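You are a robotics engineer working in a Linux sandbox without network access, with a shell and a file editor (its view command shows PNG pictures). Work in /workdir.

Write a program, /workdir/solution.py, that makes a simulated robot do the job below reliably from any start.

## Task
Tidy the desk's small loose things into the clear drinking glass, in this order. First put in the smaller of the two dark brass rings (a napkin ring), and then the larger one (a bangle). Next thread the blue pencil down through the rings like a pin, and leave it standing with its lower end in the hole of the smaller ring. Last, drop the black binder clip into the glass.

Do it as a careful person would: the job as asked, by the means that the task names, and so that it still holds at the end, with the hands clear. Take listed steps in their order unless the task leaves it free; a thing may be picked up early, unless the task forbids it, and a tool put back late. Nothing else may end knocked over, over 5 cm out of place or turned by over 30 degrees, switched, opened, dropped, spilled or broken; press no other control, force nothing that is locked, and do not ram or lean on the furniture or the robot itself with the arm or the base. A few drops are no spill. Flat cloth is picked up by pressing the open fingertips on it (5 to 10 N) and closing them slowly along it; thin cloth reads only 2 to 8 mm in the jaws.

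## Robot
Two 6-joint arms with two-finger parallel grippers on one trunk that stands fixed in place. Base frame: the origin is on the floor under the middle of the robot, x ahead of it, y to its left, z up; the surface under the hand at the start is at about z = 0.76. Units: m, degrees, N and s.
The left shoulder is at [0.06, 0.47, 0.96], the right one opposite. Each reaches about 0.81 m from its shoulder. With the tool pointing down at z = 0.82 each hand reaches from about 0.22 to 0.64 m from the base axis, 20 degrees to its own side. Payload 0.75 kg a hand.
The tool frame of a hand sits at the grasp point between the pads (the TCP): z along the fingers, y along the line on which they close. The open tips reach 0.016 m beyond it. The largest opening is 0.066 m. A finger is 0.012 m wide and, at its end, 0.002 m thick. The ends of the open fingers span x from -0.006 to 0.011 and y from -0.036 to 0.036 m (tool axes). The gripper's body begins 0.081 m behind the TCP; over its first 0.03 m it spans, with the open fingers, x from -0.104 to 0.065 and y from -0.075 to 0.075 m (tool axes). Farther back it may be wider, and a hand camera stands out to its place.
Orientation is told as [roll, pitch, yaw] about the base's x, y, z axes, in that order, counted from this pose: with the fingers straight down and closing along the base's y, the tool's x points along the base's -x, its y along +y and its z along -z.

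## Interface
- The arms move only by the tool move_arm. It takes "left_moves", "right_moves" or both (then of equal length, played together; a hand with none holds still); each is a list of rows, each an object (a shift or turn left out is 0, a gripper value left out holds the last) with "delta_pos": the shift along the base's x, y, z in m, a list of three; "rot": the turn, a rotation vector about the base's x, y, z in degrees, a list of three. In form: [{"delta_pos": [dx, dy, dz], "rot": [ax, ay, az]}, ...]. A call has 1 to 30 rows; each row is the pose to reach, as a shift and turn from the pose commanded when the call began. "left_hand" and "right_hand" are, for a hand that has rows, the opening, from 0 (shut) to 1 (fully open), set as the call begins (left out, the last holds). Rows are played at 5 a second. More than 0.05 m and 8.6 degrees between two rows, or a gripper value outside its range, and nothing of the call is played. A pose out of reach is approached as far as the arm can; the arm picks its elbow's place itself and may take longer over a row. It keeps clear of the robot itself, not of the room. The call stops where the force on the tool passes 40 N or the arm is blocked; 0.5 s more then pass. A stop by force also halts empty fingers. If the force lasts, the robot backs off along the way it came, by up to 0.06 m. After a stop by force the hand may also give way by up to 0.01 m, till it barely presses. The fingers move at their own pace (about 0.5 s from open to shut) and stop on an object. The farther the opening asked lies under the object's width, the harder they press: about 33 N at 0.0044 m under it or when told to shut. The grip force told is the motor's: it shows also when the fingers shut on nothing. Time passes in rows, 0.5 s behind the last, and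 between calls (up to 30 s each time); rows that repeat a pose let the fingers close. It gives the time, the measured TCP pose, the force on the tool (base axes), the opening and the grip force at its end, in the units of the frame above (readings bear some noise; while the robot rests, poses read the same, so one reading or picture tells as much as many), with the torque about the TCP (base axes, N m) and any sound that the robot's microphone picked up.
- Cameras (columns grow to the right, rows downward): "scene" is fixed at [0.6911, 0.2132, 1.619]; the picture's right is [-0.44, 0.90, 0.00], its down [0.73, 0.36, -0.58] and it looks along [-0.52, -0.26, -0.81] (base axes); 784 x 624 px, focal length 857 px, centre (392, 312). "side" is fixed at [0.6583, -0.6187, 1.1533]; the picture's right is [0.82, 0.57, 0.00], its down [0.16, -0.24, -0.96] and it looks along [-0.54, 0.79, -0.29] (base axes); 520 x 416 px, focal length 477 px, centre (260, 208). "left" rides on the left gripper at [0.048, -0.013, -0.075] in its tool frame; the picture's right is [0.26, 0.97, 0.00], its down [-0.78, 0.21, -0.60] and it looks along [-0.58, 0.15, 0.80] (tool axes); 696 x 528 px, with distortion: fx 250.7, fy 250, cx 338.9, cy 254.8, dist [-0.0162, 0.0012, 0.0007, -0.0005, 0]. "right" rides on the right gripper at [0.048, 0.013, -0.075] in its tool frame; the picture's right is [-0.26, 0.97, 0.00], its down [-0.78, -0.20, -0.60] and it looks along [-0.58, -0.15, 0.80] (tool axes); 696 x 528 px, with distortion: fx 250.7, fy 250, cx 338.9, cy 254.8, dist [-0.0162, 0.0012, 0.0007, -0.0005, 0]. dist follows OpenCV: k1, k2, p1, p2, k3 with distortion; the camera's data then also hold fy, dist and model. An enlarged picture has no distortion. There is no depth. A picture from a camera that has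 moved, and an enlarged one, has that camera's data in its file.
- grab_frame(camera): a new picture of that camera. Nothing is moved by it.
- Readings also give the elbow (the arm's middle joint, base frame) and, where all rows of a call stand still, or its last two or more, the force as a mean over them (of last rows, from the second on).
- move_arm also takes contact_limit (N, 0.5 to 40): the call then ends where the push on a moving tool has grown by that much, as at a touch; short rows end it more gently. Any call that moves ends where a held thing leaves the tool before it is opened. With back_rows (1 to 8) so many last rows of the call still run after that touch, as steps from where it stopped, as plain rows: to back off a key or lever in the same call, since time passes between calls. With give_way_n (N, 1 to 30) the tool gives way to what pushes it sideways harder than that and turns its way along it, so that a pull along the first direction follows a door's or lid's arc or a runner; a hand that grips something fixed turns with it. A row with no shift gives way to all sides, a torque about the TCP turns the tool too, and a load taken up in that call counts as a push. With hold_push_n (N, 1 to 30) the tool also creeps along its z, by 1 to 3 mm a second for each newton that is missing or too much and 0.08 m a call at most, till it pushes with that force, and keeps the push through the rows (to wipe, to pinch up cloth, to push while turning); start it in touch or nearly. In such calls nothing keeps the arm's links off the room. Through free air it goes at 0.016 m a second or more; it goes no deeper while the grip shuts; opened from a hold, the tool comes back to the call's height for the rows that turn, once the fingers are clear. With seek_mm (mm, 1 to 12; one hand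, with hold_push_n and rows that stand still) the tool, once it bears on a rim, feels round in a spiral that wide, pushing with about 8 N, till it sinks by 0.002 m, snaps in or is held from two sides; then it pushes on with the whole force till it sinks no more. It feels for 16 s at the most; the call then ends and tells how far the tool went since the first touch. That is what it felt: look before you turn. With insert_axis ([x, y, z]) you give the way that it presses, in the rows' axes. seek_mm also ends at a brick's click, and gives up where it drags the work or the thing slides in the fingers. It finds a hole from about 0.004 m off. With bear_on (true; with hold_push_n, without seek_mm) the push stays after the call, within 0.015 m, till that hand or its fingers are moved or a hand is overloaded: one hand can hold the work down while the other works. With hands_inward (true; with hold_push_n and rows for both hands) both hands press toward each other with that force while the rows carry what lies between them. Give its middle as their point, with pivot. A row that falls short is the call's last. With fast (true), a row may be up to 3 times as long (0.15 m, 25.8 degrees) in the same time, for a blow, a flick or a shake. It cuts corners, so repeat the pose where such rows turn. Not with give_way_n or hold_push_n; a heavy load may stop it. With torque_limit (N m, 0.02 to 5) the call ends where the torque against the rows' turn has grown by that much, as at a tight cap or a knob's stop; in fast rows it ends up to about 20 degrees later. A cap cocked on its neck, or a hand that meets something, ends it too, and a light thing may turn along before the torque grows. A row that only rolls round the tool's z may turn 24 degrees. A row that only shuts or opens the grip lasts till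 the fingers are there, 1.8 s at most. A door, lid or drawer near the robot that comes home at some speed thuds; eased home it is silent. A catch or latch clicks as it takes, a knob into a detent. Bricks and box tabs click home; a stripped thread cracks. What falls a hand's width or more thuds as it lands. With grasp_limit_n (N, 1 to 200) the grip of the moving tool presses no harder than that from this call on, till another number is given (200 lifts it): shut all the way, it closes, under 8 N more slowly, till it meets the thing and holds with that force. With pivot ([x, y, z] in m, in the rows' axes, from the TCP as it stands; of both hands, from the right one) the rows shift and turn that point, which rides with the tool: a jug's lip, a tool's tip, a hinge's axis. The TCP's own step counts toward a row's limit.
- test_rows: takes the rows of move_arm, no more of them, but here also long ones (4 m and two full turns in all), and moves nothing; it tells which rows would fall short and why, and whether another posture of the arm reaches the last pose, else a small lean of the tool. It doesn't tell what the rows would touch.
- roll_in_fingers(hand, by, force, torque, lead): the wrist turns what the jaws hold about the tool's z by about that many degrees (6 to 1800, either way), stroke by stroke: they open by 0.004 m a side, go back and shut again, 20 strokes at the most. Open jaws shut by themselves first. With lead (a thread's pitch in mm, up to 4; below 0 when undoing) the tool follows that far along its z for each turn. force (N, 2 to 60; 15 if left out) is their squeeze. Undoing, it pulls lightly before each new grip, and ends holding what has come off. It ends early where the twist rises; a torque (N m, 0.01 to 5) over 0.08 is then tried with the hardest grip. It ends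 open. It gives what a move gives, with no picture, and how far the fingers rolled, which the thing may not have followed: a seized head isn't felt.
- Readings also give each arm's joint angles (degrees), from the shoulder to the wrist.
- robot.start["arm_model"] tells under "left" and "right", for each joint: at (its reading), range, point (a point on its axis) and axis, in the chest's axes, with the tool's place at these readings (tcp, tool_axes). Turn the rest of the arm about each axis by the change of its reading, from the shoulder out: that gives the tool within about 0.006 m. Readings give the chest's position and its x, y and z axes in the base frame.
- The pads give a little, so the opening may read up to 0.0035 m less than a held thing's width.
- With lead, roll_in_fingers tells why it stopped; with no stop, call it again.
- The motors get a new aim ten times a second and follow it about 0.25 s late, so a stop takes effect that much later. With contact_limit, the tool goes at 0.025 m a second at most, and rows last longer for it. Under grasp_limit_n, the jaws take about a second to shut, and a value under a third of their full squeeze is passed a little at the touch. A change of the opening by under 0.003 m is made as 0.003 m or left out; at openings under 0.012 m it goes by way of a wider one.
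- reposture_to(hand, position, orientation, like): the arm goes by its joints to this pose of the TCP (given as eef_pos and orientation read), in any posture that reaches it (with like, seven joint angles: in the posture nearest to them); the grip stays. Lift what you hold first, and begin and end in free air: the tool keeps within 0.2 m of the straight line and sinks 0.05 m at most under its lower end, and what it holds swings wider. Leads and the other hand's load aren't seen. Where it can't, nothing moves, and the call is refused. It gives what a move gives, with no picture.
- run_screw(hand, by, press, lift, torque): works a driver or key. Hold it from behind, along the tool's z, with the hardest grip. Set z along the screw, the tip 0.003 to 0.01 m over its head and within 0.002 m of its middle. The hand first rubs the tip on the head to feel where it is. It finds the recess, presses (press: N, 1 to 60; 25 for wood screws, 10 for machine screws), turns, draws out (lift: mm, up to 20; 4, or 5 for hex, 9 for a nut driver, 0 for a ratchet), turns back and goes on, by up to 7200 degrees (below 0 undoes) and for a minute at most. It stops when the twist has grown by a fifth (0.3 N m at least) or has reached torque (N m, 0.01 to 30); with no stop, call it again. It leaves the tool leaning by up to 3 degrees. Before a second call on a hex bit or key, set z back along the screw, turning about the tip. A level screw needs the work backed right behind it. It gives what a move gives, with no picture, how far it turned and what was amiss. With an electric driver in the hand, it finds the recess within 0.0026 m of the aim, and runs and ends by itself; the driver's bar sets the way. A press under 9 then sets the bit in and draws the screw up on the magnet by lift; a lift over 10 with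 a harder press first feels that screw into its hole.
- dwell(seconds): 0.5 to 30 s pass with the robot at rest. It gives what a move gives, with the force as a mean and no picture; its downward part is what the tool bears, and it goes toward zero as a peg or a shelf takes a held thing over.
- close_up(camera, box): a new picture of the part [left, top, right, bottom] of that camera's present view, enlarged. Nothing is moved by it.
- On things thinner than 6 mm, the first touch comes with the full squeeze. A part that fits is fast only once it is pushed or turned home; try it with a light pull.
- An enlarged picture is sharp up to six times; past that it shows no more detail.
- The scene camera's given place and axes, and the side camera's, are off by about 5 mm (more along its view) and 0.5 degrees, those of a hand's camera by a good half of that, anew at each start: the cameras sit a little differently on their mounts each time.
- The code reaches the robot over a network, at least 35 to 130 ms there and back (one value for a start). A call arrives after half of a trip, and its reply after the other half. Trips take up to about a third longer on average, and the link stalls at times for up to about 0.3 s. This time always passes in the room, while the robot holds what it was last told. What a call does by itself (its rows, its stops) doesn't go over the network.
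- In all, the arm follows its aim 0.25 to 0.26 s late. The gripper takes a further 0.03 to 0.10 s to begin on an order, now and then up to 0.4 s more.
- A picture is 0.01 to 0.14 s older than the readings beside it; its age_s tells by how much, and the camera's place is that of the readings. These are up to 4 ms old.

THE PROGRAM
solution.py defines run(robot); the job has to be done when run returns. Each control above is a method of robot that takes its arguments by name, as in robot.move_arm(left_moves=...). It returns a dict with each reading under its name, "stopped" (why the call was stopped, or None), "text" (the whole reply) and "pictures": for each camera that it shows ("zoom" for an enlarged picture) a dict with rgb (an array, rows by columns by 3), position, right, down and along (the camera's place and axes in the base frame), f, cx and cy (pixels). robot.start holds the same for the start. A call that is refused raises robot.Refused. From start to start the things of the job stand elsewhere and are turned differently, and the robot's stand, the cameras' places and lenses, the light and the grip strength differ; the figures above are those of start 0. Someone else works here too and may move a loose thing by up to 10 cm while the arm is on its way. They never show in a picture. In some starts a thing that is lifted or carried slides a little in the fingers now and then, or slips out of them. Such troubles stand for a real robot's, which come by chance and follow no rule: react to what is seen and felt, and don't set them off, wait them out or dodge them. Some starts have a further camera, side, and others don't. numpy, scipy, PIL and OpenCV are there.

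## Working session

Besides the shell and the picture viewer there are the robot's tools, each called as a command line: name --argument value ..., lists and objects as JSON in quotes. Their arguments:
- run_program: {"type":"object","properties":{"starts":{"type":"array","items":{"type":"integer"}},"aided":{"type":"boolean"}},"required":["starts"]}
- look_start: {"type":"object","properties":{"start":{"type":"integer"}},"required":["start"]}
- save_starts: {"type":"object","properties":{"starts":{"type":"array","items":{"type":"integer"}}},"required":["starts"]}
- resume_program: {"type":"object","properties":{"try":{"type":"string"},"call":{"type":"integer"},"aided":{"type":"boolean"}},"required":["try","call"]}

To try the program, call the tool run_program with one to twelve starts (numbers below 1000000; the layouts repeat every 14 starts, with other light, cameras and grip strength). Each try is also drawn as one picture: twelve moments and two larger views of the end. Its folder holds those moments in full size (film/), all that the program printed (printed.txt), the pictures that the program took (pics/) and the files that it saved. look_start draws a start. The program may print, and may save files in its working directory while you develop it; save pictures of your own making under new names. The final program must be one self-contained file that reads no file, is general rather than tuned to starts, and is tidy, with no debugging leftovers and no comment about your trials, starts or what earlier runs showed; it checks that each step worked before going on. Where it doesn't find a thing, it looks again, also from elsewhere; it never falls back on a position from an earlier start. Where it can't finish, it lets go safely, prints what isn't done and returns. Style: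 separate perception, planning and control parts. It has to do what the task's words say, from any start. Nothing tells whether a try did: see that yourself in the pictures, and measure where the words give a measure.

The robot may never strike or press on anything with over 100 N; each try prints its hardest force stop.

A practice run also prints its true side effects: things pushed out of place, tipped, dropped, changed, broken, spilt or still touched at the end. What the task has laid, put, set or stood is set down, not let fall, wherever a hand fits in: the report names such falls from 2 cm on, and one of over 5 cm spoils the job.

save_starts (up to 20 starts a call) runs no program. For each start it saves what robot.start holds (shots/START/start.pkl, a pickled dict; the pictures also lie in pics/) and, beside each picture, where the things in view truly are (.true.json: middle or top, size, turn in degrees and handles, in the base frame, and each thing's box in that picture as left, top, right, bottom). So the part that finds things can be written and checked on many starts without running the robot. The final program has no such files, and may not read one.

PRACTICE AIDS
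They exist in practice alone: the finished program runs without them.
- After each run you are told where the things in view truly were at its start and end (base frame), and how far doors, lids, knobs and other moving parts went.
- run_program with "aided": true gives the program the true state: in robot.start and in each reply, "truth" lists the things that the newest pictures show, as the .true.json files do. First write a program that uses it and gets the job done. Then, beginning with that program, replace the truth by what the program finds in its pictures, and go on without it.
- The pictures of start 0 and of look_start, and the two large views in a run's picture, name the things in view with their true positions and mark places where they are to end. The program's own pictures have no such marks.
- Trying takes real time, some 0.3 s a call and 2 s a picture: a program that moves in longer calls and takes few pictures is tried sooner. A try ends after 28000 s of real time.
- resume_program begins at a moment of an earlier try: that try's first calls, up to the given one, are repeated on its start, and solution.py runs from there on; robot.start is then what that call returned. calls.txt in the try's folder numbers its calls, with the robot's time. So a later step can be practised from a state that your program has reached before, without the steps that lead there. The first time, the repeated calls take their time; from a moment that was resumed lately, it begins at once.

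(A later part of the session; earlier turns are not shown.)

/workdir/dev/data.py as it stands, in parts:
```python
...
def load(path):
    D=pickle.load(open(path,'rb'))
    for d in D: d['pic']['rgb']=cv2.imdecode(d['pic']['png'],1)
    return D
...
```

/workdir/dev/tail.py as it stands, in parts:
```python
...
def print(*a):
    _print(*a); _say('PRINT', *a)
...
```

```bash
cd /workdir; cat src/10_camera.py src/20_things.py
```

```text
# ======================================================================================
# Perception: pictures
# ======================================================================================


def lookup(image, xy, outside=0.0):
    """The image's values at any array of (column, row) places."""
    flat = np.asarray(xy, np.float32).reshape(-1, 2)
    rows = np.resize(flat, (len(flat) // 4096 + 1, 4096, 2))
    values = cv2.remap(image, rows, None, cv2.INTER_LINEAR, borderValue=(outside,) * 4)
    return values.reshape(-1, *image.shape[2:])[:len(flat)].reshape(xy.shape[:-1] + image.shape[2:])


def blur(image, sigma):
    return cv2.GaussianBlur(image, (0, 0), sigma)


def grid(*axes):
    """All combinations of the values of some axes, one to a row."""
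    return np.stack(np.meshgrid(*axes, indexing="ij"), axis=-1).reshape(-1, len(axes))


def best_row(score, rows):
    """The row of parameters that scores highest, and its score."""
    scores = np.concatenate([score(batch) for batch in np.array_split(rows, len(rows) // 4000 + 1)])
    return rows[np.argmax(scores)], float(scores.max())


def climb(score, starts, steps, reaches):
    """Maximise a score from the best of some rows of parameters, on grids that get finer."""
    best, value = best_row(score, starts)
    for level, reach in enumerate(reaches):
        offsets = grid(*[np.arange(-n, n + 1) for n in np.broadcast_to(reach, best.shape)])
        best, value = best_row(score, best + offsets * steps / 2.5 ** level)
    return best, value


def white_balance(rgb):
    """Gains that make the picture's least red parts, which are the robot and paper, grey."""
    pixels = rgb[::4, ::4].reshape(-1, 3).astype(float)
    logs = np.log(pixels[(pixels.min(axis=1) > 20) & (pixels.max(axis=1) < 250)])
    order = np.argsort(logs[:, 0] - logs[:, 2])
    grey = np.median((logs - logs.mean(axis=1, keepdims=True))[order[len(order) // 20:len(order) // 3]], axis=0)
    return np.exp(-grey).astype(np.float32)


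class View:
    """A picture, the camera that took it, and which of its pixels show the room."""

    def __init__(self, picture, gains):
        self.rgb = picture["rgb"] * gains
        self.position = np.array(picture["position"], float)
        self.axes = np.column_stack([picture["right"], picture["down"], picture["along"]])
        self.focal = np.array([picture["f"], picture.get("fy", picture["f"])])
        self.middle = np.array([picture["cx"], picture["cy"]])
        self.lens = picture.get("dist", np.zeros(4))[:4]
        self.clear = np.ones(self.rgb.shape[:2], np.float32)

    def moved(self, shift=0.0, spin=np.eye(3), pivot=0.0):
        """The same picture, held to be taken from a corrected place."""
        other = copy.copy(self)
        other.position = pivot + spin @ (self.position - pivot) + shift
        other.axes = spin @ self.axes
        other.clear = self.clear.copy()
        return other

    def project(self, points):
        local = (points - self.position) @ self.axes
        depth = np.maximum(local[..., 2], 0.3 * np.linalg.norm(local, axis=-1))
        x, y = local[..., 0] / depth, local[..., 1] / depth
        k1, k2, p1, p2 = self.lens
        r2 = x * x + y * y
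        swell = 1 + k1 * r2 + k2 * r2 * r2
        return self.middle + self.focal * np.stack([x * swell + 2 * p1 * x * y + p2 * (r2 + 2 * x * x),
                                                    y * swell + 2 * p2 * x * y + p1 * (r2 + 2 * y * y)], axis=-1)

    def shows(self, points):
        return lookup(self.clear, self.project(points)) > 0.99

    def hide(self, points):
        """Mark what lies behind the convex hull of some points as not seen."""
        cv2.fillConvexPoly(self.clear, cv2.convexHull(self.project(points).astype(np.int32)), 0)

    def grain(self, point):
        """The size of a pixel at a point."""
        return norm(point - self.position) / self.focal[0]


class Patch:
    """A view laid out on a plane at a fixed scale, with the colour measures that tell the things from wood."""

    def __init__(self, view, centre, half, step, axes=np.eye(3)):
        self.view, self.centre, self.step, self.axes = view, np.asarray(centre, float), step, axes
        self.middle = np.round(np.broadcast_to(half, 2) / step).astype(int)
        cells = np.stack(np.meshgrid(*[np.arange(2 * n + 1) for n in self.middle]), axis=-1)
        pixels = view.project(self.point(cells))
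        self.seen = (lookup(view.clear, pixels) > 0.99).astype(np.float32)
        red, green, blue = np.moveaxis(np.log(lookup(view.rgb, pixels) + 4), -1, 0)
        self.light = (red + green + blue) / 3
        self.redness = red - blue
        self.brass = (green - blue) - 0.55 * (red - green)

    def point(self, cells):
        """The points of the plane at (column, row) places."""
        return self.centre + (self.step * (np.asarray(cells) - self.middle)) @ self.axes[:, :2].T

    def cell(self, points):
        """The (column, row) places at which the camera sees any points."""
        eye = (self.view.position - self.centre) @ self.axes
        rays = (points - self.view.position) @ self.axes
        return (eye[:2] - rays[..., :2] * eye[2] / rays[..., 2:]) / self.step + self.middle

    def at(self, image, points):
        return lookup(image, self.cell(points))

    def blur(self, image, sigma):
        return blur(image * self.seen, sigma / self.step) / (blur(self.seen, sigma / self.step) + 1e-4)

    def peaks(self, image, apart, count):
        """The points at which an image is highest, best first."""
        size = int(apart / self.step) | 1
        rows, columns = np.nonzero((image >= cv2.dilate(image, np.ones((size, size)))) & (image > 0.02))
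        best = np.argsort(-image[rows, columns])[:count]
        return self.point(np.column_stack([columns[best], rows[best]]))


def hide_fingers(view, pos, axes, gap):
    """Mark the parts of a hand's picture that its own gripper fills."""
    for side in (-1, 1):
        for back in ([-0.0015, 0.03], [0.03, 0.047], [0.047, 0.085]):
            edges = [finger_edge(np.array(back), gap + wider, x, side, outer) + [0.001 * x, 0, 0]
                     for x in (-1, 0, 1) for outer, wider in ((True, 0.002), (False, -0.003))]
            view.hide(pos + np.vstack(edges) @ axes.T)
    view.hide(pos + grid([-0.06], np.linspace(-0.15, 0.15, 7), [-0.047, -0.09]) @ axes.T)


def hide_thing(view, thing):
    """Mark the parts of a picture that a thing fills."""
    centres, radius = thing.spine()
    for centre in centres:
        view.hide(centre + (radius + 0.003) * circle(1.0, 10) @ view.axes.T)


def finger_outline(gap):
    """Points on the fingertips' outline as a hand's camera sees it, and points just beyond each of them."""
    points, beyond = [], []
    for side in (-1, 1):
        near = finger_edge(np.array([0.0, 0.025]), gap, 1, side)
        far = finger_edge(np.array([0.0, 0.03]), gap, -1, side, outer=False)
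        for first, last in (near, far, (finger_edge(0.0, gap, 1, side, outer=False), far[0])):
            run = np.linspace(first, last, 12)[1:-1]
            points.append(run)
            beyond.append(run + 0.01 * (last - first))
    return np.vstack(points), np.vstack(beyond)


def fit_mount(shots):
    """Where a hand's camera sits beside its given place, in tool axes, from the fingertips in its pictures."""
    edges = 0
    for shot in shots:
        logs = np.log(blur(shot.view.rgb, 1.0) + 4)
        dx, dy = cv2.Sobel(logs, -1, 1, 0), cv2.Sobel(logs, -1, 0, 1)
        tensor = np.stack([(dx * dx).sum(-1), 2 * (dx * dy).sum(-1), (dy * dy).sum(-1)], axis=-1)
        edges = edges + tensor / (tensor[..., :1] + tensor[..., 2:] + 0.02) ** 0.8
    view, axes = shots[-1].view, shots[-1].axes
    points, beyond = (shots[-1].pos + p @ axes.T for p in finger_outline(shots[-1].gap))
    along = unit(view.project(beyond) - view.project(points))
    across = np.stack([along[:, 1] ** 2, -along[:, 0] * along[:, 1], along[:, 0] ** 2], axis=-1)

    def score(shifts):
        pixels = view.project(points - (shifts @ axes.T)[:, None])
        return (lookup(edges, pixels) * across).sum(-1).mean(-1)

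    return climb(score, np.zeros((1, 3)), [0.001, 0.001, 0.001], (11, 2, 2))[0]


# ======================================================================================
# Perception: the things
# ======================================================================================


def soft(x, scale):
    """Squash values into -1 to 1, so that no one spot decides a match."""
    return x / np.sqrt(x * x + scale * scale)


def share(values, seen, least=0.5):
    """The mean of the values that were seen; it shrinks where less than a share of them was."""
    return (values * seen).sum(-1) / np.maximum(seen.sum(-1), least * seen.shape[-1])


def across(patch, points, tangents, offsets):
    """Places in a patch at some distances to the side of a curve in space, as the camera sees it."""
    sideways = unit(np.cross(tangents, points - patch.view.position))
    cells = patch.cell(points)
    per_metre = (patch.cell(points + 0.002 * sideways) - cells) / 0.002
    return cells + np.reshape(offsets, (-1,) + (1,) * cells.ndim) * per_metre


def hoop(centres, frames, radius, count):
    """Points and tangents of circles."""
    spokes = circle(1.0, count)
    flipped = np.swapaxes(frames, -1, -2)
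    return centres[:, None] + radius * spokes @ flipped, np.cross(UP, spokes) @ flipped


def line_strength(patch, images, cells):
    """How much the middle of three rows of places stands out as a thin line, light or dark, and greyer."""
    light, redness = (lookup(image, cells) for image in images)
    bright = np.minimum(light[1] - light[0], light[1] - light[2])
    dark = np.minimum(light[0] - light[1], light[2] - light[1])
    grey = np.minimum(redness[0], redness[2]) - redness[1]
    strength = np.maximum(np.maximum(bright, dark), 0) + np.maximum(grey, 0)
    return strength / (strength + 0.08), lookup(patch.seen, cells).min(axis=0) > 0.99


def sight_frame(view, point):
    """Axes whose third runs along the line of sight to a point."""
    ray = unit(point - view.position)
    first = unit(np.cross(view.axes[:, 1], ray))
    return np.column_stack([first, np.cross(ray, first), ray])


def ring_match(patch, brass, kind, least, centres, frames):
    """How well brass rings at these places and in these planes fit a patch, up to 1."""
    cells = across(patch, *hoop(centres, frames, RADIUS[kind], 36), [-0.0078, -0.0035, 0.0035, 0.0078])
    values, seen = lookup(brass, cells), lookup(patch.seen, cells) > 0.99
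    steps = soft(np.concatenate([values[1] - values[0], values[2] - values[3]], axis=-1), 0.15)
    return share(steps, np.concatenate([seen[0] & seen[1], seen[2] & seen[3]], axis=-1), least)


def rim_match(patch, images, least, centres, frames):
    """How well the glass's rim at these places and in these planes fits a patch, up to 1."""
    width = max(0.0028, 2.2 * patch.view.grain(patch.centre))
    cells = across(patch, *hoop(centres, frames, RADIUS[GLASS], 72), [-width, 0, width])
    return share(*line_strength(patch, images, cells), least)


def round_match(patch, kind, least):
    """The function that tells how well a ring or the rim, given by centres and frames, fits a patch."""
    if kind == GLASS:
        return partial(rim_match, patch, [patch.blur(image, 0.0006) for image in (patch.light, patch.redness)], least)
    return partial(ring_match, patch, patch.blur(patch.brass, 0.001), kind, least)


def fit_round(view, kind, guess, least):
    """Refine a level ring or the glass's rim; its size in the picture tells how far off it is."""
    patch = Patch(view, guess, RADIUS[kind] + 0.03, np.clip(0.8 * view.grain(guess), 0.0004, 0.001))
    match = round_match(patch, kind, least)
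    sight = sight_frame(view, guess)
    deep = 0.025 * norm(guess - view.position)

    def score(rows):
        return match(guess + rows @ sight.T, np.eye(3)) - 0.002 * (rows[:, 2] / deep) ** 2

    best, value = climb(score, np.zeros((1, 3)), [0.0012, 0.0012, deep], ((3, 3, 4), 2, 2))
    return Thing(kind, guess + sight @ best, UP, value)


def kernel_grid(patch, half):
    steps = np.arange(-int(half / patch.step), int(half / patch.step) + 1) * patch.step
    return np.meshgrid(steps, steps)


def ring_spots(patch, kind):
    """How much each place of a patch looks like the middle of a brass ring."""
    x, y = kernel_grid(patch, RADIUS[kind] + 0.016)
    off = np.hypot(x, y) - RADIUS[kind]
    brass = soft(patch.blur(patch.brass, 0.0012) - np.median(patch.brass[patch.seen > 0]) - 0.08, 0.1) / 2
    means = []
    for zone in (abs(off) < 0.004, (off < -0.008) & (off > -0.016), (off > 0.008) & (off < 0.014)):
        kernel = (zone / zone.sum()).astype(np.float32)
        cover = cv2.filter2D(patch.seen, -1, kernel, borderType=cv2.BORDER_CONSTANT)
        means.append(cv2.filter2D(brass * patch.seen, -1, kernel) / np.maximum(cover, 0.4))
    return means[0] - np.maximum(means[1], means[2])


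def rim_spots(patch):
    """How much the edges round each place of a patch run along a circle as wide as the glass's rim."""
    tensor = 0
    for image in (patch.light, patch.redness):
        image = patch.blur(image, 0.001)
        xx, xy, yy = (cv2.Sobel(image, -1, *order) * (0.001 / patch.step) ** 2 for order in ((2, 0), (1, 1), (0, 2)))
        tensor = tensor + np.stack([xx * xx - yy * yy, 2 * xy * (xx + yy), xx * xx + yy * yy + 2 * xy * xy], axis=-1)
    tensor = tensor * cv2.erode(patch.seen, np.ones((7, 7)))[..., None]
    x, y = kernel_grid(patch, RADIUS[GLASS] + 0.006)
    band = np.exp(-0.5 * ((np.hypot(x, y) - RADIUS[GLASS]) / 0.0016) ** 2)
    twice = 2 * np.arctan2(y, x)
    return sum(cv2.filter2D(tensor[..., i] / (tensor[..., 2] + 0.003), -1, band * wave(twice) / band.sum(),
                            borderType=cv2.BORDER_CONSTANT) for i, wave in enumerate((np.cos, np.sin)))


def blackness(patch):
    """How much each place of a patch is without colour and no lighter than the wood."""
    seen = patch.seen > 0
    wood = seen & (patch.redness >= np.percentile(patch.redness[seen], 60))
    redness, brass, light = (patch.blur(image, 0.001) for image in (patch.redness, patch.brass, patch.light))
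    colour = np.hypot(redness / max(0.5 * np.median(redness[wood]), 0.12), brass / 0.15)
    return patch.seen / (1 + colour ** 4) * (0.5 - 0.5 * soft(light - np.median(light[wood]) - 0.25, 0.08))


def clip_spots(patch):
    """How much each place of a patch looks like a small black thing."""
    black = blackness(patch)
    return (patch.blur(black, 0.006) - patch.blur(black, 0.02)) * patch.seen


CLIP_BODY = np.array([[x, y, z] for y in (-0.016, 0.016)
                      for x, z in ((-0.0105, -0.006), (0.011, -0.006), (-0.006, 0.0095), (0.011, -0.002))])
CLIP_WIRE = np.array([[0.017, -0.005], [0.036, -0.0057], [0.040, -0.003], [0.040, 0.003], [0.036, 0.0057], [0.017, 0.005]])


def clip_outline(ray):
    """Points and tangents round the clip's body as seen along a ray, and along its handles; all in its own axes."""
    flat = CLIP_BODY[:, :2] - CLIP_BODY[:, 2:] * ray[:2] / ray[2]
    hull = cv2.convexHull(flat.astype(np.float32))[:, 0]
    curves = []
    for corners, count, height in ((np.vstack([hull, hull[:1]]), 40, 0.0), (CLIP_WIRE, 24, -0.002)):
        run = np.r_[0, np.cumsum(np.linalg.norm(np.diff(corners, axis=0), axis=1))]
        marks = np.linspace(0, run[-1], count + 1)
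        path = np.column_stack([np.interp(marks, run, corners[:, 0]), np.interp(marks, run, corners[:, 1]),
                                np.full(count + 1, height)])
        curves += [(path[1:] + path[:-1]) / 2, unit(np.diff(path, axis=0))]
    return curves


def fit_clip(view, guess):
    """Fit the outline of the clip's body and the wire of its handles about a place on the desk."""
    patch = Patch(view, guess, 0.065, np.clip(0.8 * view.grain(guess), 0.0004, 0.001))
    fine = [patch.blur(image, 0.0005) for image in (patch.light, patch.redness)]
    light, redness = (patch.blur(image, 0.0009) for image in (patch.light, patch.redness))
    black = blackness(patch)
    width = max(0.002, 2 * view.grain(guess))

    def score(rows):
        scores = np.zeros(len(rows))
        for yaw in np.unique(rows[:, 2]):
            chosen, frame = rows[:, 2] == yaw, axis_turn(2, yaw)
            centres = (guess + rows[chosen] * [1, 1, 0])[:, None]
            body, body_way, wire, wire_way = (c @ frame.T for c in clip_outline((guess - view.position) @ frame))
            cells = across(patch, centres + body, body_way, [0.0018, -0.0018, 0.004, -0.005])
            bright, red, dark = (lookup(image, cells) for image in (light, redness, black))
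            seen = lookup(patch.seen, cells).min(axis=0) > 0.99
            edge = share(soft(red[1] - red[0] + 0.5 * np.clip(bright[1] - bright[0], -0.1, 0.15), 0.1), seen, 0.8)
            solid = share(dark[2] - dark[3], seen, 0.8)
            line = share(*line_strength(patch, fine, across(patch, centres + wire, wire_way, [-width, 0, width])), 0.7)
            scores[chosen] = np.cbrt(np.maximum(edge, 0) * np.maximum(solid, 0) * line)
        return scores

    rough = grid(np.arange(-4, 5) * 0.0017, np.arange(-4, 5) * 0.0017, np.arange(0, 360, 7.5))
    best, value = climb(score, rough, [0.0008, 0.0008, 3.0], (2, 2))
    return Thing(CLIP, guess + best * [1, 1, 0], heading(best[2]), value)


def blueness(patch):
    """How much bluer than grey, and than what lies round it, each place of a patch is."""
    redness = patch.blur(patch.redness, 0.001)
    size = int(0.016 / patch.step) | 1
    around = cv2.morphologyEx(redness, cv2.MORPH_CLOSE, np.ones((size, size)))
    return (np.minimum(around, 0) - redness) * patch.seen


def blue_line(patch, blue, slants):
    """The straight line through the most blue of a patch, at one of some slants to its columns: a point and a way."""
    rows, columns = np.nonzero(blue > max(0.12, 0.35 * blue.max()))
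    if len(rows) * patch.step ** 2 < 0.00008:
        return None
    cells = np.column_stack([columns, rows]).astype(float)
    normals = heading(slants)[:, :2]
    offsets = np.round(cells[::len(cells) // 1500 + 1] @ normals.T * patch.step / 0.002).astype(int)
    votes = np.stack([np.bincount(column - offsets.min(), minlength=np.ptp(offsets) + 1) for column in offsets.T])
    votes = ndimage.uniform_filter1d(votes.astype(float), 3, axis=1)
    angle, offset = np.unravel_index(np.argmax(votes), votes.shape)
    normal = normals[angle]
    middle = normal * (offset + offsets.min()) * 0.002 / patch.step
    for _ in range(3):
        near = cells[abs((cells - middle) @ normal) * patch.step < 0.006]
        middle = near.mean(axis=0)
        way, normal = np.linalg.svd(near - middle, full_matrices=False)[2]
    return patch.point(middle), patch.axes[:, :2] @ way


def pencil_match(patch, blue, tips, way):
    """How well pencils with these tips fit: a wooden point, the blue shaft, and nothing blue beyond."""
    first, last = PENCIL_BLUE
    total = 0
    zones = ((first - 0.009, first - 0.001, 0.5), (first + 0.001, first + 0.009, 1), (first + 0.01, last - 0.01, 2),
             (last - 0.009, last - 0.001, 1), (last + 0.001, last + 0.012, 0.5))
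    for index, (near, far, weight) in enumerate(zones):
        points = tips[:, None] - np.linspace(near, far, 40 if index == 2 else 8)[:, None] * way
        match = soft(patch.at(blue, points) - 0.1, 0.15) * (1 if 0 < index < 4 else -2)
        if index in (0, 4):
            wood = soft(patch.at(patch.brass + 0.5 * patch.redness, points) - 0.2, 0.15)
            match = match + wood * (1 if index == 0 else -1)
        total = total + weight * (match * (patch.at(patch.seen, points) > 0.99)).mean(axis=-1)
    return total / 6


def fit_pencil(patch, pointing=None):
    """The pencil that lies in the plane of a patch; if it is known to point roughly along its columns, that way."""
    blue = blueness(patch)
    line = blue_line(patch, blue, np.arange(180.0) if pointing is None else np.arange(-45.0, 46))
    if line is None:
        return []
    middle, way = line
    found = []
    for way in (way, -way) if pointing is None else [way if way @ pointing > 0 else -way]:
        tips = middle + np.arange(0, PENCIL_LENGTH, 0.0005)[:, None] * way
        scores = pencil_match(patch, blue, tips, way)
        found.append(Thing(PENCIL, tips[np.argmax(scores)], way, float(scores.max())))
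    return [max(found, key=lambda thing: thing.score)]


def find_things(view, kind, centre, half, least=0.75):
    """What in a view may be a thing of some kind, at rest on the desk within a box; best first."""
    centre = at_height(centre, REST_Z[kind])
    patch = Patch(view, centre, np.add(half, 0.1 if kind == PENCIL else 0.045), 0.001)
    if patch.seen.sum() < 1000:
        return []
    if kind == PENCIL:
        return fit_pencil(patch)
    spots = rim_spots(patch) if kind == GLASS else clip_spots(patch) if kind == CLIP else ring_spots(patch, kind)
    guesses = [p for p in patch.peaks(spots, 0.03, 40) if np.all(abs(p - centre)[:2] < half)][:6 if kind == CLIP else 3]
    found = [fit_clip(view, guess) if kind == CLIP else fit_round(view, kind, guess, least) for guess in guesses]
    return sorted(found, key=lambda thing: -thing.score)


def facing_patch(view, point, half):
    """A patch that stands square to the line of sight."""
    return Patch(view, point, half, np.clip(0.8 * view.grain(point), 0.0005, 0.001), sight_frame(view, point))


def fit_ring(views, guess, shifts, tilts, least=0.6):
    """Fit a ring that needn't lie level to some views, starting from the best of some shifts and tilts."""
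    matches = [round_match(facing_patch(view, guess.point, 0.075), guess.kind, least) for view in views]
    frame = guess.frame()

    def score(rows):
        return np.mean([match(guess.point + rows[:, :3], frame @ tipped(rows[:, 3:])) for match in matches], axis=0)

    rough = grid(*shifts, tilts, tilts)
    best, value = climb(score, rough, [0.002, 0.002, 0.002, 5, 5], (2, 2))
    way = (frame @ tipped(best[None, 3:]))[0, :, 2]
    return Thing(guess.kind, guess.point + best[:3], way * np.copysign(1, way[2]), value)


def align(view, glass, rings, reach):
    """Move a view so that it shows the glass and the rings in it where they are held to be; gives it and the match."""
    patch = facing_patch(view, glass.point - 0.03 * UP, 0.085 + reach)
    parts = [(thing, round_match(patch, thing.kind, 0.6)) for thing in (glass, *rings)]
    deep = 0.025 * min(norm(glass.point - view.position), 0.3)

    def score(rows):
        centres, spins = glass.point + rows[:, :3] @ patch.axes.T, tipped(rows[:, 3:])
        matches = [match(centres + spins @ (thing.point - glass.point), spins @ thing.frame()) for thing, match in parts]
        return np.mean(matches, axis=0) - 0.003 * (rows[:, 2] / deep) ** 2 - 0.002 * (rows[:, 3:] ** 2).sum(axis=1)

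    sideways = np.arange(-reach, reach, 0.002)
    rough = grid(sideways, sideways, deep * np.array([-3, 0, 3]), [0], [0])
    best, value = climb(score, rough, [0.0015, 0.0015, deep, 2, 2], (2, 2, 1))
    shift = patch.axes @ best[:3]
    return view.moved(-shift, tipped(best[None, 3:])[0].T, glass.point + shift), value


def fit_upright_pencil(views, guess, doubt):
    """Fit a pencil that points down to its lines in some views; the score counts the views that agree."""
    middle = guess.point - 0.08 * guess.way
    planes = []
    for view in views:
        facing = unit(np.cross(guess.way, middle - view.position))
        axes = np.column_stack([facing, guess.way, np.cross(facing, guess.way)])
        for seen in fit_pencil(Patch(view, middle, (0.03 + 4 * doubt, 0.13), 0.0008, axes), guess.way):
            planes.append((view, seen, unit(np.cross(seen.point - view.position, seen.way))))
    frame = guess.frame()

    def pencil(x):
        return replace(guess, point=guess.point + x[:3], way=unit(frame @ [x[3], x[4], 1]))

    def errors(x):
        trial = pencil(x)
        ends = trial.point - np.array([[0.03], [0.12]]) * trial.way
        rows = []
        for view, seen, normal in planes:
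            lengthwise = np.cross(normal, unit(seen.point - view.position)) @ (trial.point - view.position)
            rows.append(np.r_[(ends - view.position) @ normal / 0.001, lengthwise / 0.004 * (seen.score > 0.55)])
        return np.reshape(rows, (-1, 3))

    fit = least_squares(lambda x: np.r_[errors(x).ravel(), x / ([doubt] * 3 + [8 * doubt] * 2)], np.zeros(5),
                        x_scale=0.01, loss="soft_l1")
    return replace(pencil(fit.x), score=float((abs(errors(fit.x)[:, :2]) < 2.5).all(axis=1).sum()))


def fit_standing_pencil(views, floor):
    """Fit a pencil that stands on the glass's floor and leans through its mouth; a view along it does no harm.

    The score is the share of its blue shaft that the views show, taken together.
    """
    first, last = PENCIL_BLUE
    marks = np.linspace(first, PENCIL_LENGTH, 36)
    signs, worst = np.where(marks < last, 1.0, -1.5), np.where(marks < RIM_Z - FLOOR_Z, -0.1, -1.0)
    mouth = floor + (RIM_Z - FLOOR_Z) * UP
    patches = [facing_patch(view, mouth, 0.16) for view in views]
    blues = [patch.blur(soft(blueness(patch) - 0.1, 0.15), 0.0015) for patch in patches]

    def pencil(rows):
        tips = floor + rows[..., :3]
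        return tips, unit(tips - mouth - rows[..., [3, 4, 4]] * LEVEL)

    def score(rows):
        tips, ways = pencil(rows)
        total = -(rows[:, 2] / 0.03) ** 2
        for patch, blue in zip(patches, blues):
            cells = patch.cell(tips[:, None] - marks[:, None] * ways[:, None])
            lengths = np.linalg.norm(np.gradient(cells, axis=1), axis=-1) * patch.step
            total = total + (np.maximum(lookup(blue, cells), worst) * signs * lengths).sum(axis=1) / (last - first)
        return total

    steps = np.arange(-7, 8) * 0.0045
    rough = grid(steps, steps, [0], steps, steps)
    rough = rough[np.maximum(np.hypot(*rough[:, :2].T), np.hypot(*rough[:, 3:].T)) < 0.034]
    best, value = climb(score, rough, [0.002, 0.002, 0.003, 0.002, 0.002], (2, 2))
    return Thing(PENCIL, *pencil(best), value)


def fit_dark_lump(views, kind, floor):
    """The place over the glass's floor that is blackest in all of some views; the glass's own sheen is lighter."""
    sideways = np.arange(-0.027, 0.028, 0.003)
    places = grid(sideways, sideways, np.arange(0.012, 0.1, 0.003))
    places = floor + places[np.hypot(places[:, 0], places[:, 1]) < 0.025]
    scores = []
    for view in views:
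        patch = facing_patch(view, floor + 0.05 * UP, 0.08)
        red, seen = patch.blur(patch.light + patch.redness / 2, 0.001), patch.seen > 0
        wood = np.median(red[seen & (patch.redness >= np.percentile(patch.redness[seen], 60))])
        scores.append(patch.at(patch.blur(blackness(patch) * (0.5 + 0.5 * soft(wood - red - 0.15, 0.06)), 0.004), places))
    scores = np.prod(scores, axis=0) ** (1 / len(views))
    return Thing(kind, places[np.argmax(scores)], UP, float(scores.max()))
```

```bash
cd /workdir; grep -n -e PRINT -e 'binder' runs/026_start44/log.txt | cut -c1-190 | tail -50
```

```text
7:   3.1   TRUE binder clip [0.52, -0.136, 0.768] -154.0 0
320: 266.0 pick [binder clip] -> Pick(right G(binder p-10 r180 b0.001 l0) yaw -242 c8.9 relay None) 
325: 276.7 thing [right binder clip] -> <binder [ 0.5125 -0.1198  0.766 ] [ 0.43 -0.9   0.  ] s0.71> 
327: 278.4   TRUE binder clip [0.562, -0.119, 0.768] -162.0 0
329: 278.4 thing [right binder clip] -> <binder [ 0.5303 -0.112   0.766 ] [ 0.36 -0.93  0.  ] s0.66> 
330: 279.4   TRUE binder clip [0.581, -0.111, 0.768] -166.0 0
332: 279.4 thing [right binder clip] -> None 
333: 279.4 take !! Trouble the binder clip is not where it was
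334: 279.4 bring !! Trouble the binder clip is not where it was
335: 279.4 PRINT the binder clip is not where it was
351: 291.7 fit_dark_lump [binder clip [0.4171 0.0539 0.772 ]] -> <binder [0.3961 0.0569 0.835 ] [0. 0. 1.] s0.23> 
355: 291.7 inspect [binder clip] -> None 
378: 311.9 pick [binder clip] -> Pick(right G(binder p-20 r22 b0.001 l11) yaw -103 c18.8 relay Pose([ 0.3342 -0.1539  0.7818] yaw 158 p -20 cinf)) 
383: 321.7 thing [right binder clip] -> <binder [ 0.5787 -0.0946  0.766 ] [ 0.16 -0.99  0.  ] s0.54> 
386: 323.4 thing [right binder clip] -> <binder [ 0.5772 -0.0943  0.766 ] [ 0.18 -0.98  0.  ] s0.54> 
404: 336.8 take !! Trouble the fingers missed the binder clip
405: 336.8 bring !! Trouble the fingers missed the binder clip
406: 336.8 PRINT the fingers missed the binder clip
410: 344.5   TRUE binder clip [0.605, -0.104, 0.768] -162.0 0
415: 344.5 pick [binder clip] -> Pick(right G(binder p20 r202 b0.001 l-11) yaw -282 c20.3 relay Pose([ 0.3387 -0.1554  0.7835] yaw 338 p 20 cinf)) 
420: 354.4 thing [right binder clip] -> <binder [ 0.6041 -0.0849  0.766 ] [ 0.24 -0.97  0.  ] s0.38> 
422: 356.0 thing [right binder clip] -> <binder [ 0.6034 -0.0841  0.766 ] [ 0.26 -0.97  0.  ] s0.41> 
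438: 370.2 take [Pick(right G(binder p20 r202 b0.001 l-11) yaw -282 c20.3 relay Pose([ 0.3387 -0.1554  0.7835] yaw 338 p 20 cinf))] -> None | [ 0.5917 -0.0851  0.8061] gap 0.0334 F [-2. -1. 
460: 393.4 bring [binder clip] -> None 
464: 398.1   TRUE binder clip [0.32, -0.156, 0.768] 73.0 0
469: 398.1 pick [binder clip] -> Pick(right G(binder p-30 r180 b0.001 l0) yaw -21 c4.3 relay None) 
476: 406.4 thing [right binder clip] -> <binder [ 0.3319 -0.158   0.766 ] [-0.94  0.33  0.  ] s0.54> 
478: 407.9 thing [right binder clip] -> <binder [ 0.3321 -0.16    0.766 ] [-0.94  0.35  0.  ] s0.56> 
499: 422.9 take [Pick(right G(binder p-30 r180 b0.001 l0) yaw -21 c4.3 relay None)] -> None | [ 0.34   -0.1626  0.8026] gap 0.0308 F [-2. -0. -9.]
500: 422.9 release [right G(binder p-30 r180 b0.001 l0)] -> Pose([0.419  0.0314 0.8741] yaw 100 p 60 c3.4) 
505: 433.3   TRUE binder clip [0.426, -0.002, 0.934] -168.0 73
507: 433.3 glass [right <binder [0.4249 0.0023 0.948 ] [ 0.08 -0.37 -0.93] s0.00> 0.0000] -> <glass [0.4191 0.0566 0.8432] [0. 0. 1.] s0.64> 
509: 434.9   TRUE binder clip [0.425, 0.027, 0.905] -168.0 73
511: 434.9 glass [right <binder [0.4234 0.032  0.918 ] [ 0.06 -0.37 -0.93] s0.00> 0.0000] -> <glass [0.4197 0.0526 0.8489] [0. 0. 1.] s0.64> 
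514: 439.2   TRUE binder clip [0.42, 0.042, 0.9] -167.0 95
516: 439.2 glass [right <binder [0.4189 0.0397 0.9097] [-0.01 -0.01 -1.  ] s0.00> -0.0001] -> <glass [0.4213 0.057  0.8453] [0. 0. 1.] s0.48> 
518: 442.7   TRUE binder clip [0.421, 0.048, 0.896] -167.0 96
520: 442.7 glass [right <binder [0.4201 0.0459 0.9061] [ 0. -0. -1.] s0.00> -0.0037] -> <glass [0.4191 0.0509 0.8463] [0. 0. 1.] s0.60> 
523: 446.5   TRUE binder clip [0.42, 0.042, 0.898] -167.0 96
525: 446.5 glass [right <binder [0.4192 0.0396 0.9081] [ 0. -0. -1.] s0.00> -0.0027] -> <glass [0.4191 0.0509 0.8466] [0. 0. 1.] s0.62> 
534: 458.6 bring [binder clip] -> None 
540: 464.9   TRUE binder clip [0.428, 0.056, 0.808] -85.0 59
553: 469.6 fit_dark_lump [binder clip [0.4191 0.0509 0.772 ]] -> <binder [0.4101 0.0359 0.817 ] [0. 0. 1.] s0.43> 
557: 469.6 inspect [binder clip] -> None 
561: 474.9 END [<glass [0.4191 0.0509 0.851 ] [0. 0. 1.] s0.68> <napkin [0.4211 0.0517 0.7776] [0.13 0.53 0.84] s0.48> <bangle [0.4179 0.0517 0.8366] [-0.29 -0.48  0.83] s0.52> <pencil [0.44
```

```bash
cd /workdir; cat runs/026_start42/printed.txt; grep -n -e PRINT -e 'TRUE' -e '!!' -e 'pick' -e 'END' -e ' grip ' -e dark_lump -e 'push' runs/026_start42/log.txt | cut -c1-190 | tail -90
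```

```text
the pencil has moved
the pencil has moved
the binder clip has slipped
3:   2.8   TRUE napkin ring [0.239, -0.02, 0.766] 6.0 0
4:   2.8   TRUE tumbler [0.391, 0.005, 0.806] 66.0 0
5:   2.8   TRUE brass bangle [0.275, -0.122, 0.766] 121.0 0
6:   2.8   TRUE pencil [0.239, 0.182, 0.764] 73.0 0
7:   2.8   TRUE binder clip [0.484, -0.068, 0.768] 14.0 0
19:  31.2 pick [napkin ring] -> Pick(right G(napkin p0 r-90 b0.019 l0) yaw 180 c2.6 relay None) 
46:  54.8 grip [0.0000] -> None | [ 0.2333 -0.0321  0.7804] gap 0.0122 F [-3. -8.  0.]
53:  68.1   TRUE napkin ring [0.356, -0.039, 0.95] 126.0 18
56:  69.3   TRUE napkin ring [0.368, -0.037, 0.905] 126.0 17
60:  72.9   TRUE napkin ring [0.389, 0.002, 0.874] 127.0 17
67:  80.1 grip [0.0175] -> None | [0.4018 0.0132 0.8308] gap 0.0170 F [2. 3. 5.]
76:  92.3   TRUE napkin ring [0.391, 0.005, 0.778] 127.0 0
77:  92.3   TRUE tumbler [0.389, 0.004, 0.806] 70.0 0
91:  99.5 pick [bangle] -> Pick(right G(bangle p0 r90 b0.029 l0) yaw 20 c0.2 relay None) 
117: 117.9 grip [0.0000] -> None | [ 0.288  -0.1408  0.7783] gap 0.0116 F [6. 8. 1.]
123: 124.4   TRUE brass bangle [0.309, 0.006, 0.922] -158.0 35
127: 125.5   TRUE brass bangle [0.324, 0.008, 0.896] -159.0 36
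132: 129.3   TRUE brass bangle [0.388, 0.0, 0.885] -159.0 35
139: 136.1 grip [0.0360] -> None | [0.3999 0.0054 0.8624] gap 0.0364 F [1. 1. 4.]
148: 143.4   TRUE napkin ring [0.39, 0.002, 0.778] 125.0 0
149: 143.4   TRUE tumbler [0.388, 0.001, 0.806] 68.0 0
150: 143.4   TRUE brass bangle [0.389, 0.001, 0.845] -159.0 33
166: 150.5 pick [pencil] -> Pick(left G(pencil p10 r0 b0.035 l0) yaw 74 c12.5 relay Pose([0.3    0.115  0.7784] yaw 270 p 10 cinf)) 
172: 157.1 take !! Trouble the pencil has moved
173: 157.1 bring !! Trouble the pencil has moved
174: 157.1 PRINT the pencil has moved
182: 161.6 pick [pencil] -> Pick(left G(pencil p-10 r180 b0.035 l0) yaw -107 c13.3 relay Pose([0.3    0.1199 0.7775] yaw 90 p -10 cinf)) 
208: 182.1 grip [0.0000] -> None | [0.2571 0.2317 0.7781] gap 0.0054 F [-1.  2. -0.]
230: 206.7 grip [0.0280] -> None | [0.3004 0.1204 0.7779] gap 0.0286 F [ 4. -7.  1.]
237: 213.4   TRUE pencil [0.3, 0.166, 0.764] -90.0 18
242: 213.4 pick [pencil] -> Pick(left G(pencil p-20 r180 b0.14 l0) yaw -270 c4.5 relay None) 
249: 221.6   TRUE pencil [0.299, 0.103, 0.764] -90.0 18
252: 221.6 take !! Trouble the pencil has moved
253: 221.6 bring !! Trouble the pencil has moved
254: 221.6 PRINT the pencil has moved
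258: 226.6   TRUE pencil [0.299, 0.088, 0.764] -90.0 18
263: 226.6 pick [pencil] -> Pick(left G(pencil p20 r0 b0.14 l0) yaw -90 c5.3 relay None) 
288: 245.7 grip [0.0000] -> None | [0.2968 0.1418 0.7772] gap 0.0054 F [-4.  3.  1.]
297: 262.2   TRUE pencil [0.364, 0.011, 0.988] -77.0 91
308: 264.9   TRUE pencil [0.378, 0.018, 0.98] -60.0 94
316: 269.1   TRUE pencil [0.385, 0.014, 0.927] -64.0 93
324: 271.8   TRUE pencil [0.389, 0.013, 0.896] -76.0 93
332: 275.2   TRUE pencil [0.386, 0.01, 0.871] -42.0 95
335: 275.2   TRUE pencil [0.387, 0.01, 0.872] -43.0 95
339: 277.1 grip [0.0280] -> None | [0.3773 0.0179 0.9315] gap 0.0286 F [-4.  9.  3.]
348: 290.5   TRUE napkin ring [0.39, 0.001, 0.778] 125.0 0
349: 290.5   TRUE pencil [0.37, 0.017, 0.85] -41.0 110
366: 297.9 pick [binder clip] -> Pick(right G(binder p-20 r180 b0.001 l0) yaw -72 c17.3 relay None) 
396: 322.6 grip [0.0000] -> None | [ 0.4939 -0.0874  0.7818] gap 0.0309 F [-7. -5. -0.]
404: 333.7   TRUE binder clip [0.345, -0.033, 0.927] 131.0 67
407: 335.0   TRUE binder clip [0.37, -0.02, 0.895] 131.0 66
412: 339.5   TRUE binder clip [0.392, 0.007, 0.899] 134.0 93
417: 343.0   TRUE binder clip [0.392, -0.004, 0.898] 133.0 91
427: 351.5   TRUE binder clip [0.409, -0.049, 0.929] -138.0 58
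430: 351.5   TRUE binder clip [0.408, -0.049, 0.928] -138.0 58
437: 354.4 travel !! Trouble a move was stopped: stopped in row 8 (right hand): the held thing left the tool; the commanded pose is now the measured one
438: 354.4 hover !! Trouble a move was stopped: stopped in row 8 (right hand): the held thing left the tool; the commanded pose is now the measured one
439: 354.4 put_in !! Trouble a move was stopped: stopped in row 8 (right hand): the held thing left the tool; the commanded pose is now the measured one
440: 354.4 bring !! Trouble the binder clip has slipped
441: 354.4 PRINT the binder clip has slipped
445: 360.1   TRUE binder clip [0.405, -0.163, 0.762] -105.0 166
450: 360.1 pick [binder clip] -> Pick(right G(binder p-38 r0 b0.001 l0) yaw 166 c12.9 relay None) 
480: 387.8 grip [0.0000] -> None | [ 0.4033 -0.1652  0.7745] gap 0.0313 F [4. 4. 1.]
487: 398.0   TRUE binder clip [0.377, -0.033, 0.961] 172.0 117
491: 399.2   TRUE binder clip [0.392, -0.017, 0.925] 172.0 118
496: 402.7   TRUE binder clip [0.382, 0.008, 0.892] 173.0 113
503: 408.9 grip [0.0390] -> None | [ 0.381  -0.0114  0.8764] gap 0.0388 F [-3. -5.  4.]
511: 416.5   TRUE pencil [0.371, 0.018, 0.85] -42.0 110
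512: 416.5   TRUE binder clip [0.392, 0.005, 0.85] -177.0 103
527: 421.2 fit_dark_lump [binder clip [0.3853 0.0029 0.772 ]] -> <binder [0.3673 0.0029 0.844 ] [0. 0. 1.] s0.56> 
533: 426.6 pushing [left binder clip] -> Pose([0.3748 0.0031 0.8623] yaw 160 p 4 cinf) 
534: 426.6 pushing [right binder clip] -> Pose([0.3764 0.0013 0.8623] yaw 169 p 11 c3.2) 
535: 426.6 pushing [right binder clip] -> Pose([0.3764 0.0013 0.8623] yaw 169 p 11 c3.2) 
564: 455.7 push_down [binder clip] -> None 
568: 460.4   TRUE brass bangle [0.39, 0.001, 0.837] -157.0 45
569: 460.4   TRUE pencil [0.371, 0.023, 0.848] -47.0 114
570: 460.4   TRUE binder clip [0.39, 0.005, 0.842] -178.0 105
578: 460.4 fit_dark_lump [binder clip [0.3859 0.0061 0.772 ]] -> <binder [0.3739 0.0121 0.832 ] [0. 0. 1.] s0.46> 
584: 468.0 END [<glass [0.3859 0.0061 0.851 ] [0. 0. 1.] s0.72> <napkin [0.3887 0.0089 0.778 ] [-0.04 -0.02  1.  ] s0.57> <bangle [0.3883 0.0085 0.835 ] [-0.74  0.11  0.66] s0.44> <pencil [ 
```

```bash
cd /workdir; cat dev/t20.py; for d in runs/02[2-6]_*; do [ -f $d/log.txt ] && echo "$(basename $d) $(grep -e 'TRUE brass' -e 'push_down' $d/log.txt | awk '{ if ($2=="push_down") printf " PUSH%s", substr($3,2,3); else { z=$7; sub(/\]/,"",z); if (z+0>0.80 && z+0<0.87) printf " | %.0f: %s %s", $1, z, $9 } }')"; done
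```

```text
"""bangle: true release height against outcome"""
import re, sys, glob, numpy as np
def nums(s): return [float(x) for x in re.findall(r'-?\d+\.?\d*', s)]
for r in sorted(sum([glob.glob(f'/workdir/runs/{p}*') for p in sys.argv[1:]], [])):
    try: L = open(r + '/log.txt').read().split('\n')
    except Exception: continue
    ban = gl = hov = rel = None; outs = []; state = 0
    for l in L:
        if 'TRUE brass' in l:
            ban = nums(l.split('bangle')[1])
            if state == 2: outs.append(ban)
        if 'TRUE tumbler' in l: gl = nums(l.split('tumbler')[1])
        if state == 0 and ' hover ' in l and '|' in l and ban and ban[2] > 0.86:
            hov = nums(l.split('|')[1])[:3]; b0 = ban; g0 = gl; state = 1; goal = nums(l.split('Pose(')[1].split('|')[0])
        elif state == 1 and ' grip [' in l:
            v = nums(l.split('|')[1]); rel = v[:3]; F = v[4:7]; state = 2
    if rel and outs:
        c = np.array(b0[:3]) + np.subtract(rel, hov); aim = np.array(b0[:3]) + np.subtract(goal[:3], hov)
        print(r[14:], 'aim', (1000 * (aim - [g0[0], g0[1], 0.852])).round(0), 'rel', (1000 * (c - [g0[0], g0[1], 0.852])).round(0), 'tilt', b0[4], 'yaw', goal[3], 'Fz', F[2], 'dyaw', round((outs[0][3] - g0[3]) % 90), '->', [(round(1000 * (o[2] - .852)), round(o[4])) for o in (outs[0], outs[-1])])
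022_start0  | 109: 0.834 31
022_start4  | 102: 0.834 39
023_start0  | 127: 0.847 35 | 244: 0.835 35
023_start2  | 110: 0.834 31
023_start3  | 232: 0.849 29 | 292: 0.844 32
023_start4  | 114: 0.835 33 | 236: 0.834 33
023_start5  | 119: 0.835 34 | 286: 0.834 33
023_start6  | 118: 0.824 82 | 174: 0.818 79 | 174: 0.818 79 | 209: 0.817 78
024_start21  | 124: 0.845 37 | 160: 0.845 31 | 200: 0.845 31
024_start22  | 120: 0.836 34 | 152: 0.835 29 | 187: 0.835 26
024_start23  | 147: 0.835 35 | 182: 0.835 29 | 216: 0.834 29
024_start24  | 129: 0.848 36 | 168: 0.837 20 | 210: 0.837 19 | 249: 0.837 18
024_start25  | 138: 0.835 47 | 172: 0.835 30 | 340: 0.834 30
024_start26  | 134: 0.849 27 | 170: 0.836 21 | 199: 0.836 20 | 232: 0.836 19 | 631: 0.831 40
025_start27  | 133: 0.847 34 | 201: 0.832 50 | 357: 0.828 38
025_start28  | 144: 0.836 54 PUSHban | 190: 0.835 31 | 279: 0.834 31 | 376: 0.834 27
025_start29  | 136: 0.832 58 PUSHban PUSHban | 353: 0.832 58
025_start30  | 124: 0.834 43 PUSHban | 162: 0.834 42 PUSHban
025_start31  | 133: 0.835 33 | 203: 0.834 33
025_start32  | 129: 0.85 31 | 177: 0.85 30 | 199: 0.824 77
025_start33  | 122: 0.835 58 PUSHban | 162: 0.834 48 PUSHban | 202: 0.834 48
025_start34  | 137: 0.834 34 | 201: 0.834 33
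025_start35  | 118: 0.835 35
025_start36  | 145: 0.834 33
025_start37  | 128: 0.835 43 PUSHban | 160: 0.835 30 | 266: 0.834 30 | 346: 0.834 29
025_start38  | 127: 0.849 33 | 185: 0.849 33 | 192: 0.849 33 | 209: 0.824 86
026_start39  | 152: 0.835 35 | 391: 0.834 35 | 455: 0.831 42 PUSHbin | 506: 0.829 62
026_start40  | 158: 0.845 27 | 242: 0.834 28
026_start41  | 149: 0.834 36
026_start42  | 143: 0.845 33 PUSHbin | 460: 0.837 45
026_start43  | 162: 0.847 28 | 300: 0.832 31
026_start44  | 144: 0.834 36
```

```bash
cd /workdir; ls shots | head -30; ls shots/0; python - <<'E'
import json,glob
f=glob.glob('/workdir/shots/0/*scene*.true.json') or glob.glob('/workdir/shots/0/**/*scene*.true.json',recursive=True)
print(f)
for t in json.load(open(f[0])) if isinstance(json.load(open(f[0])),list) else json.load(open(f[0])).items(): print(t)
E
```

```text
0
1
10
11
12
13
14
15
16
17
18
19
2
3
4
5
6
7
8
9
pics
start.pkl
['/workdir/shots/0/pics/000_scene.true.json']
('time_s', 0.0)
('things', [{'name': 'napkin ring', 'centre': [0.239, -0.02, 0.766], 'size': [0.057, 0.057, 0.017], 'yaw': 6.0, 'tilt': 0, 'foot_top_z': [0.758, 0.774], 'box': [363, 363, 408, 402]}, {'name': 'tumbler', 'centre': [0.391, 0.005, 0.806], 'size': [0.08, 0.078, 0.092], 'yaw': 66.0, 'tilt': 0, 'foot_top_z': [0.76, 0.852], 'box': [297, 431, 380, 537]}, {'name': 'brass bangle', 'centre': [0.275, -0.122, 0.766], 'size': [0.077, 0.077, 0.017], 'yaw': 121.0, 'tilt': 0, 'foot_top_z': [0.758, 0.774], 'box': [262, 347, 324, 401]}, {'name': 'pencil', 'centre': [0.239, 0.182, 0.764], 'size': [0.172, 0.008, 0.008], 'yaw': 73.0, 'tilt': 0, 'foot_top_z': [0.76, 0.768], 'box': [489, 404, 621, 506]}, {'name': 'binder clip', 'centre': [0.484, -0.068, 0.768], 'size': [0.032, 0.053, 0.017], 'yaw': 14.0, 'tilt': 0, 'foot_top_z':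 [0.76, 0.777], 'box': [207, 528, 262, 566]}, {'name': 'lid', 'centre': [0.575, 0.03, 0.844], 'size': [0.044, 0.044, 0.014], 'yaw': -90.0, 'tilt': 0, 'foot_top_z': [0.837, 0.851]}, {'name': 'lid', 'centre': [0.54, -0.03, 0.799], 'size': [0.038, 0.038, 0.014], 'yaw': -90.0, 'tilt': 0, 'foot_top_z': [0.792, 0.806], 'box': [213, 586, 255, 624]}, {'name': 'vitamin bottle', 'centre': [0.575, 0.03, 0.804], 'size': [0.048, 0.048, 0.088], 'yaw': -90.0, 'tilt': 0, 'foot_top_z': [0.76, 0.848]}, {'name': 'balm jar', 'centre': [0.54, -0.03, 0.781], 'size': [0.04, 0.04, 0.043], 'yaw': -90.0, 'tilt': 0, 'foot_top_z': [0.76, 0.803], 'box': [216, 601, 260, 624]}, {'name': 'stapled report', 'centre': [0.5, 0.32, 0.773], 'size': [0.216, 0.279, 0.008], 'yaw': -70.0, 'tilt': 0, 'foot_top_z': [0.769, 0.777], 'box': [482, 582, 710, 624]}, {'name': 'file folder', 'centre': [0.55, 0.302, 0.798], 'size': [0.298, 0.232, 0.009], 'yaw': 58.0, 'tilt': 0, 'foot_top_z': [0.794, 0.803], 'box': [487, 575, 596, 624]}, {'name': 'file folder', 'centre': [0.51, 0.326, 0.781], 'size': [0.298, 0.232, 0.009], 'yaw': 14.0, 'tilt': 0, 'foot_top_z': [0.777, 0.786], 'box': [489, 570, 737, 624]}, {'name': 'lid', 'centre': [0.67, 0.09, 0.879], 'size': [0.049, 0.049, 0.014], 'yaw': -90.0, 'tilt': 0, 'foot_top_z': [0.872, 0.886]}, {'name': 'letter', 'centre': [0.55, 0.32, 0.803], 'corners': [[0.726, 0.327, 0.803], [0.587, 0.492, 0.803], [0.374, 0.313, 0.803], [0.512, 0.148, 0.803]], 'top_z': 0.804, 'own_corners': [[0.374, 0.313, 0.803], [0.512, 0.148, 0.803], [0.726, 0.327, 0.803], [0.587, 0.492, 0.803]], 'lies_open': 1.0, 'box': [583, 608, 648, 624]}, {'name': 'stapled report', 'centre': [0.54, 0.32, 0.79], 'size': [0.216, 0.279, 0.008], 'yaw': -30.0, 'tilt': 0, 'foot_top_z': [0.786, 0.794], 'box': [574, 586, 602, 620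]}, {'name': 'file folder', 'centre': [0.47, 0.35, 0.764], 'size': [0.298, 0.232, 0.009], 'yaw': -30.0, 'tilt': 0, 'foot_top_z': [0.76, 0.769], 'box': [603, 542, 743, 624]}])
```

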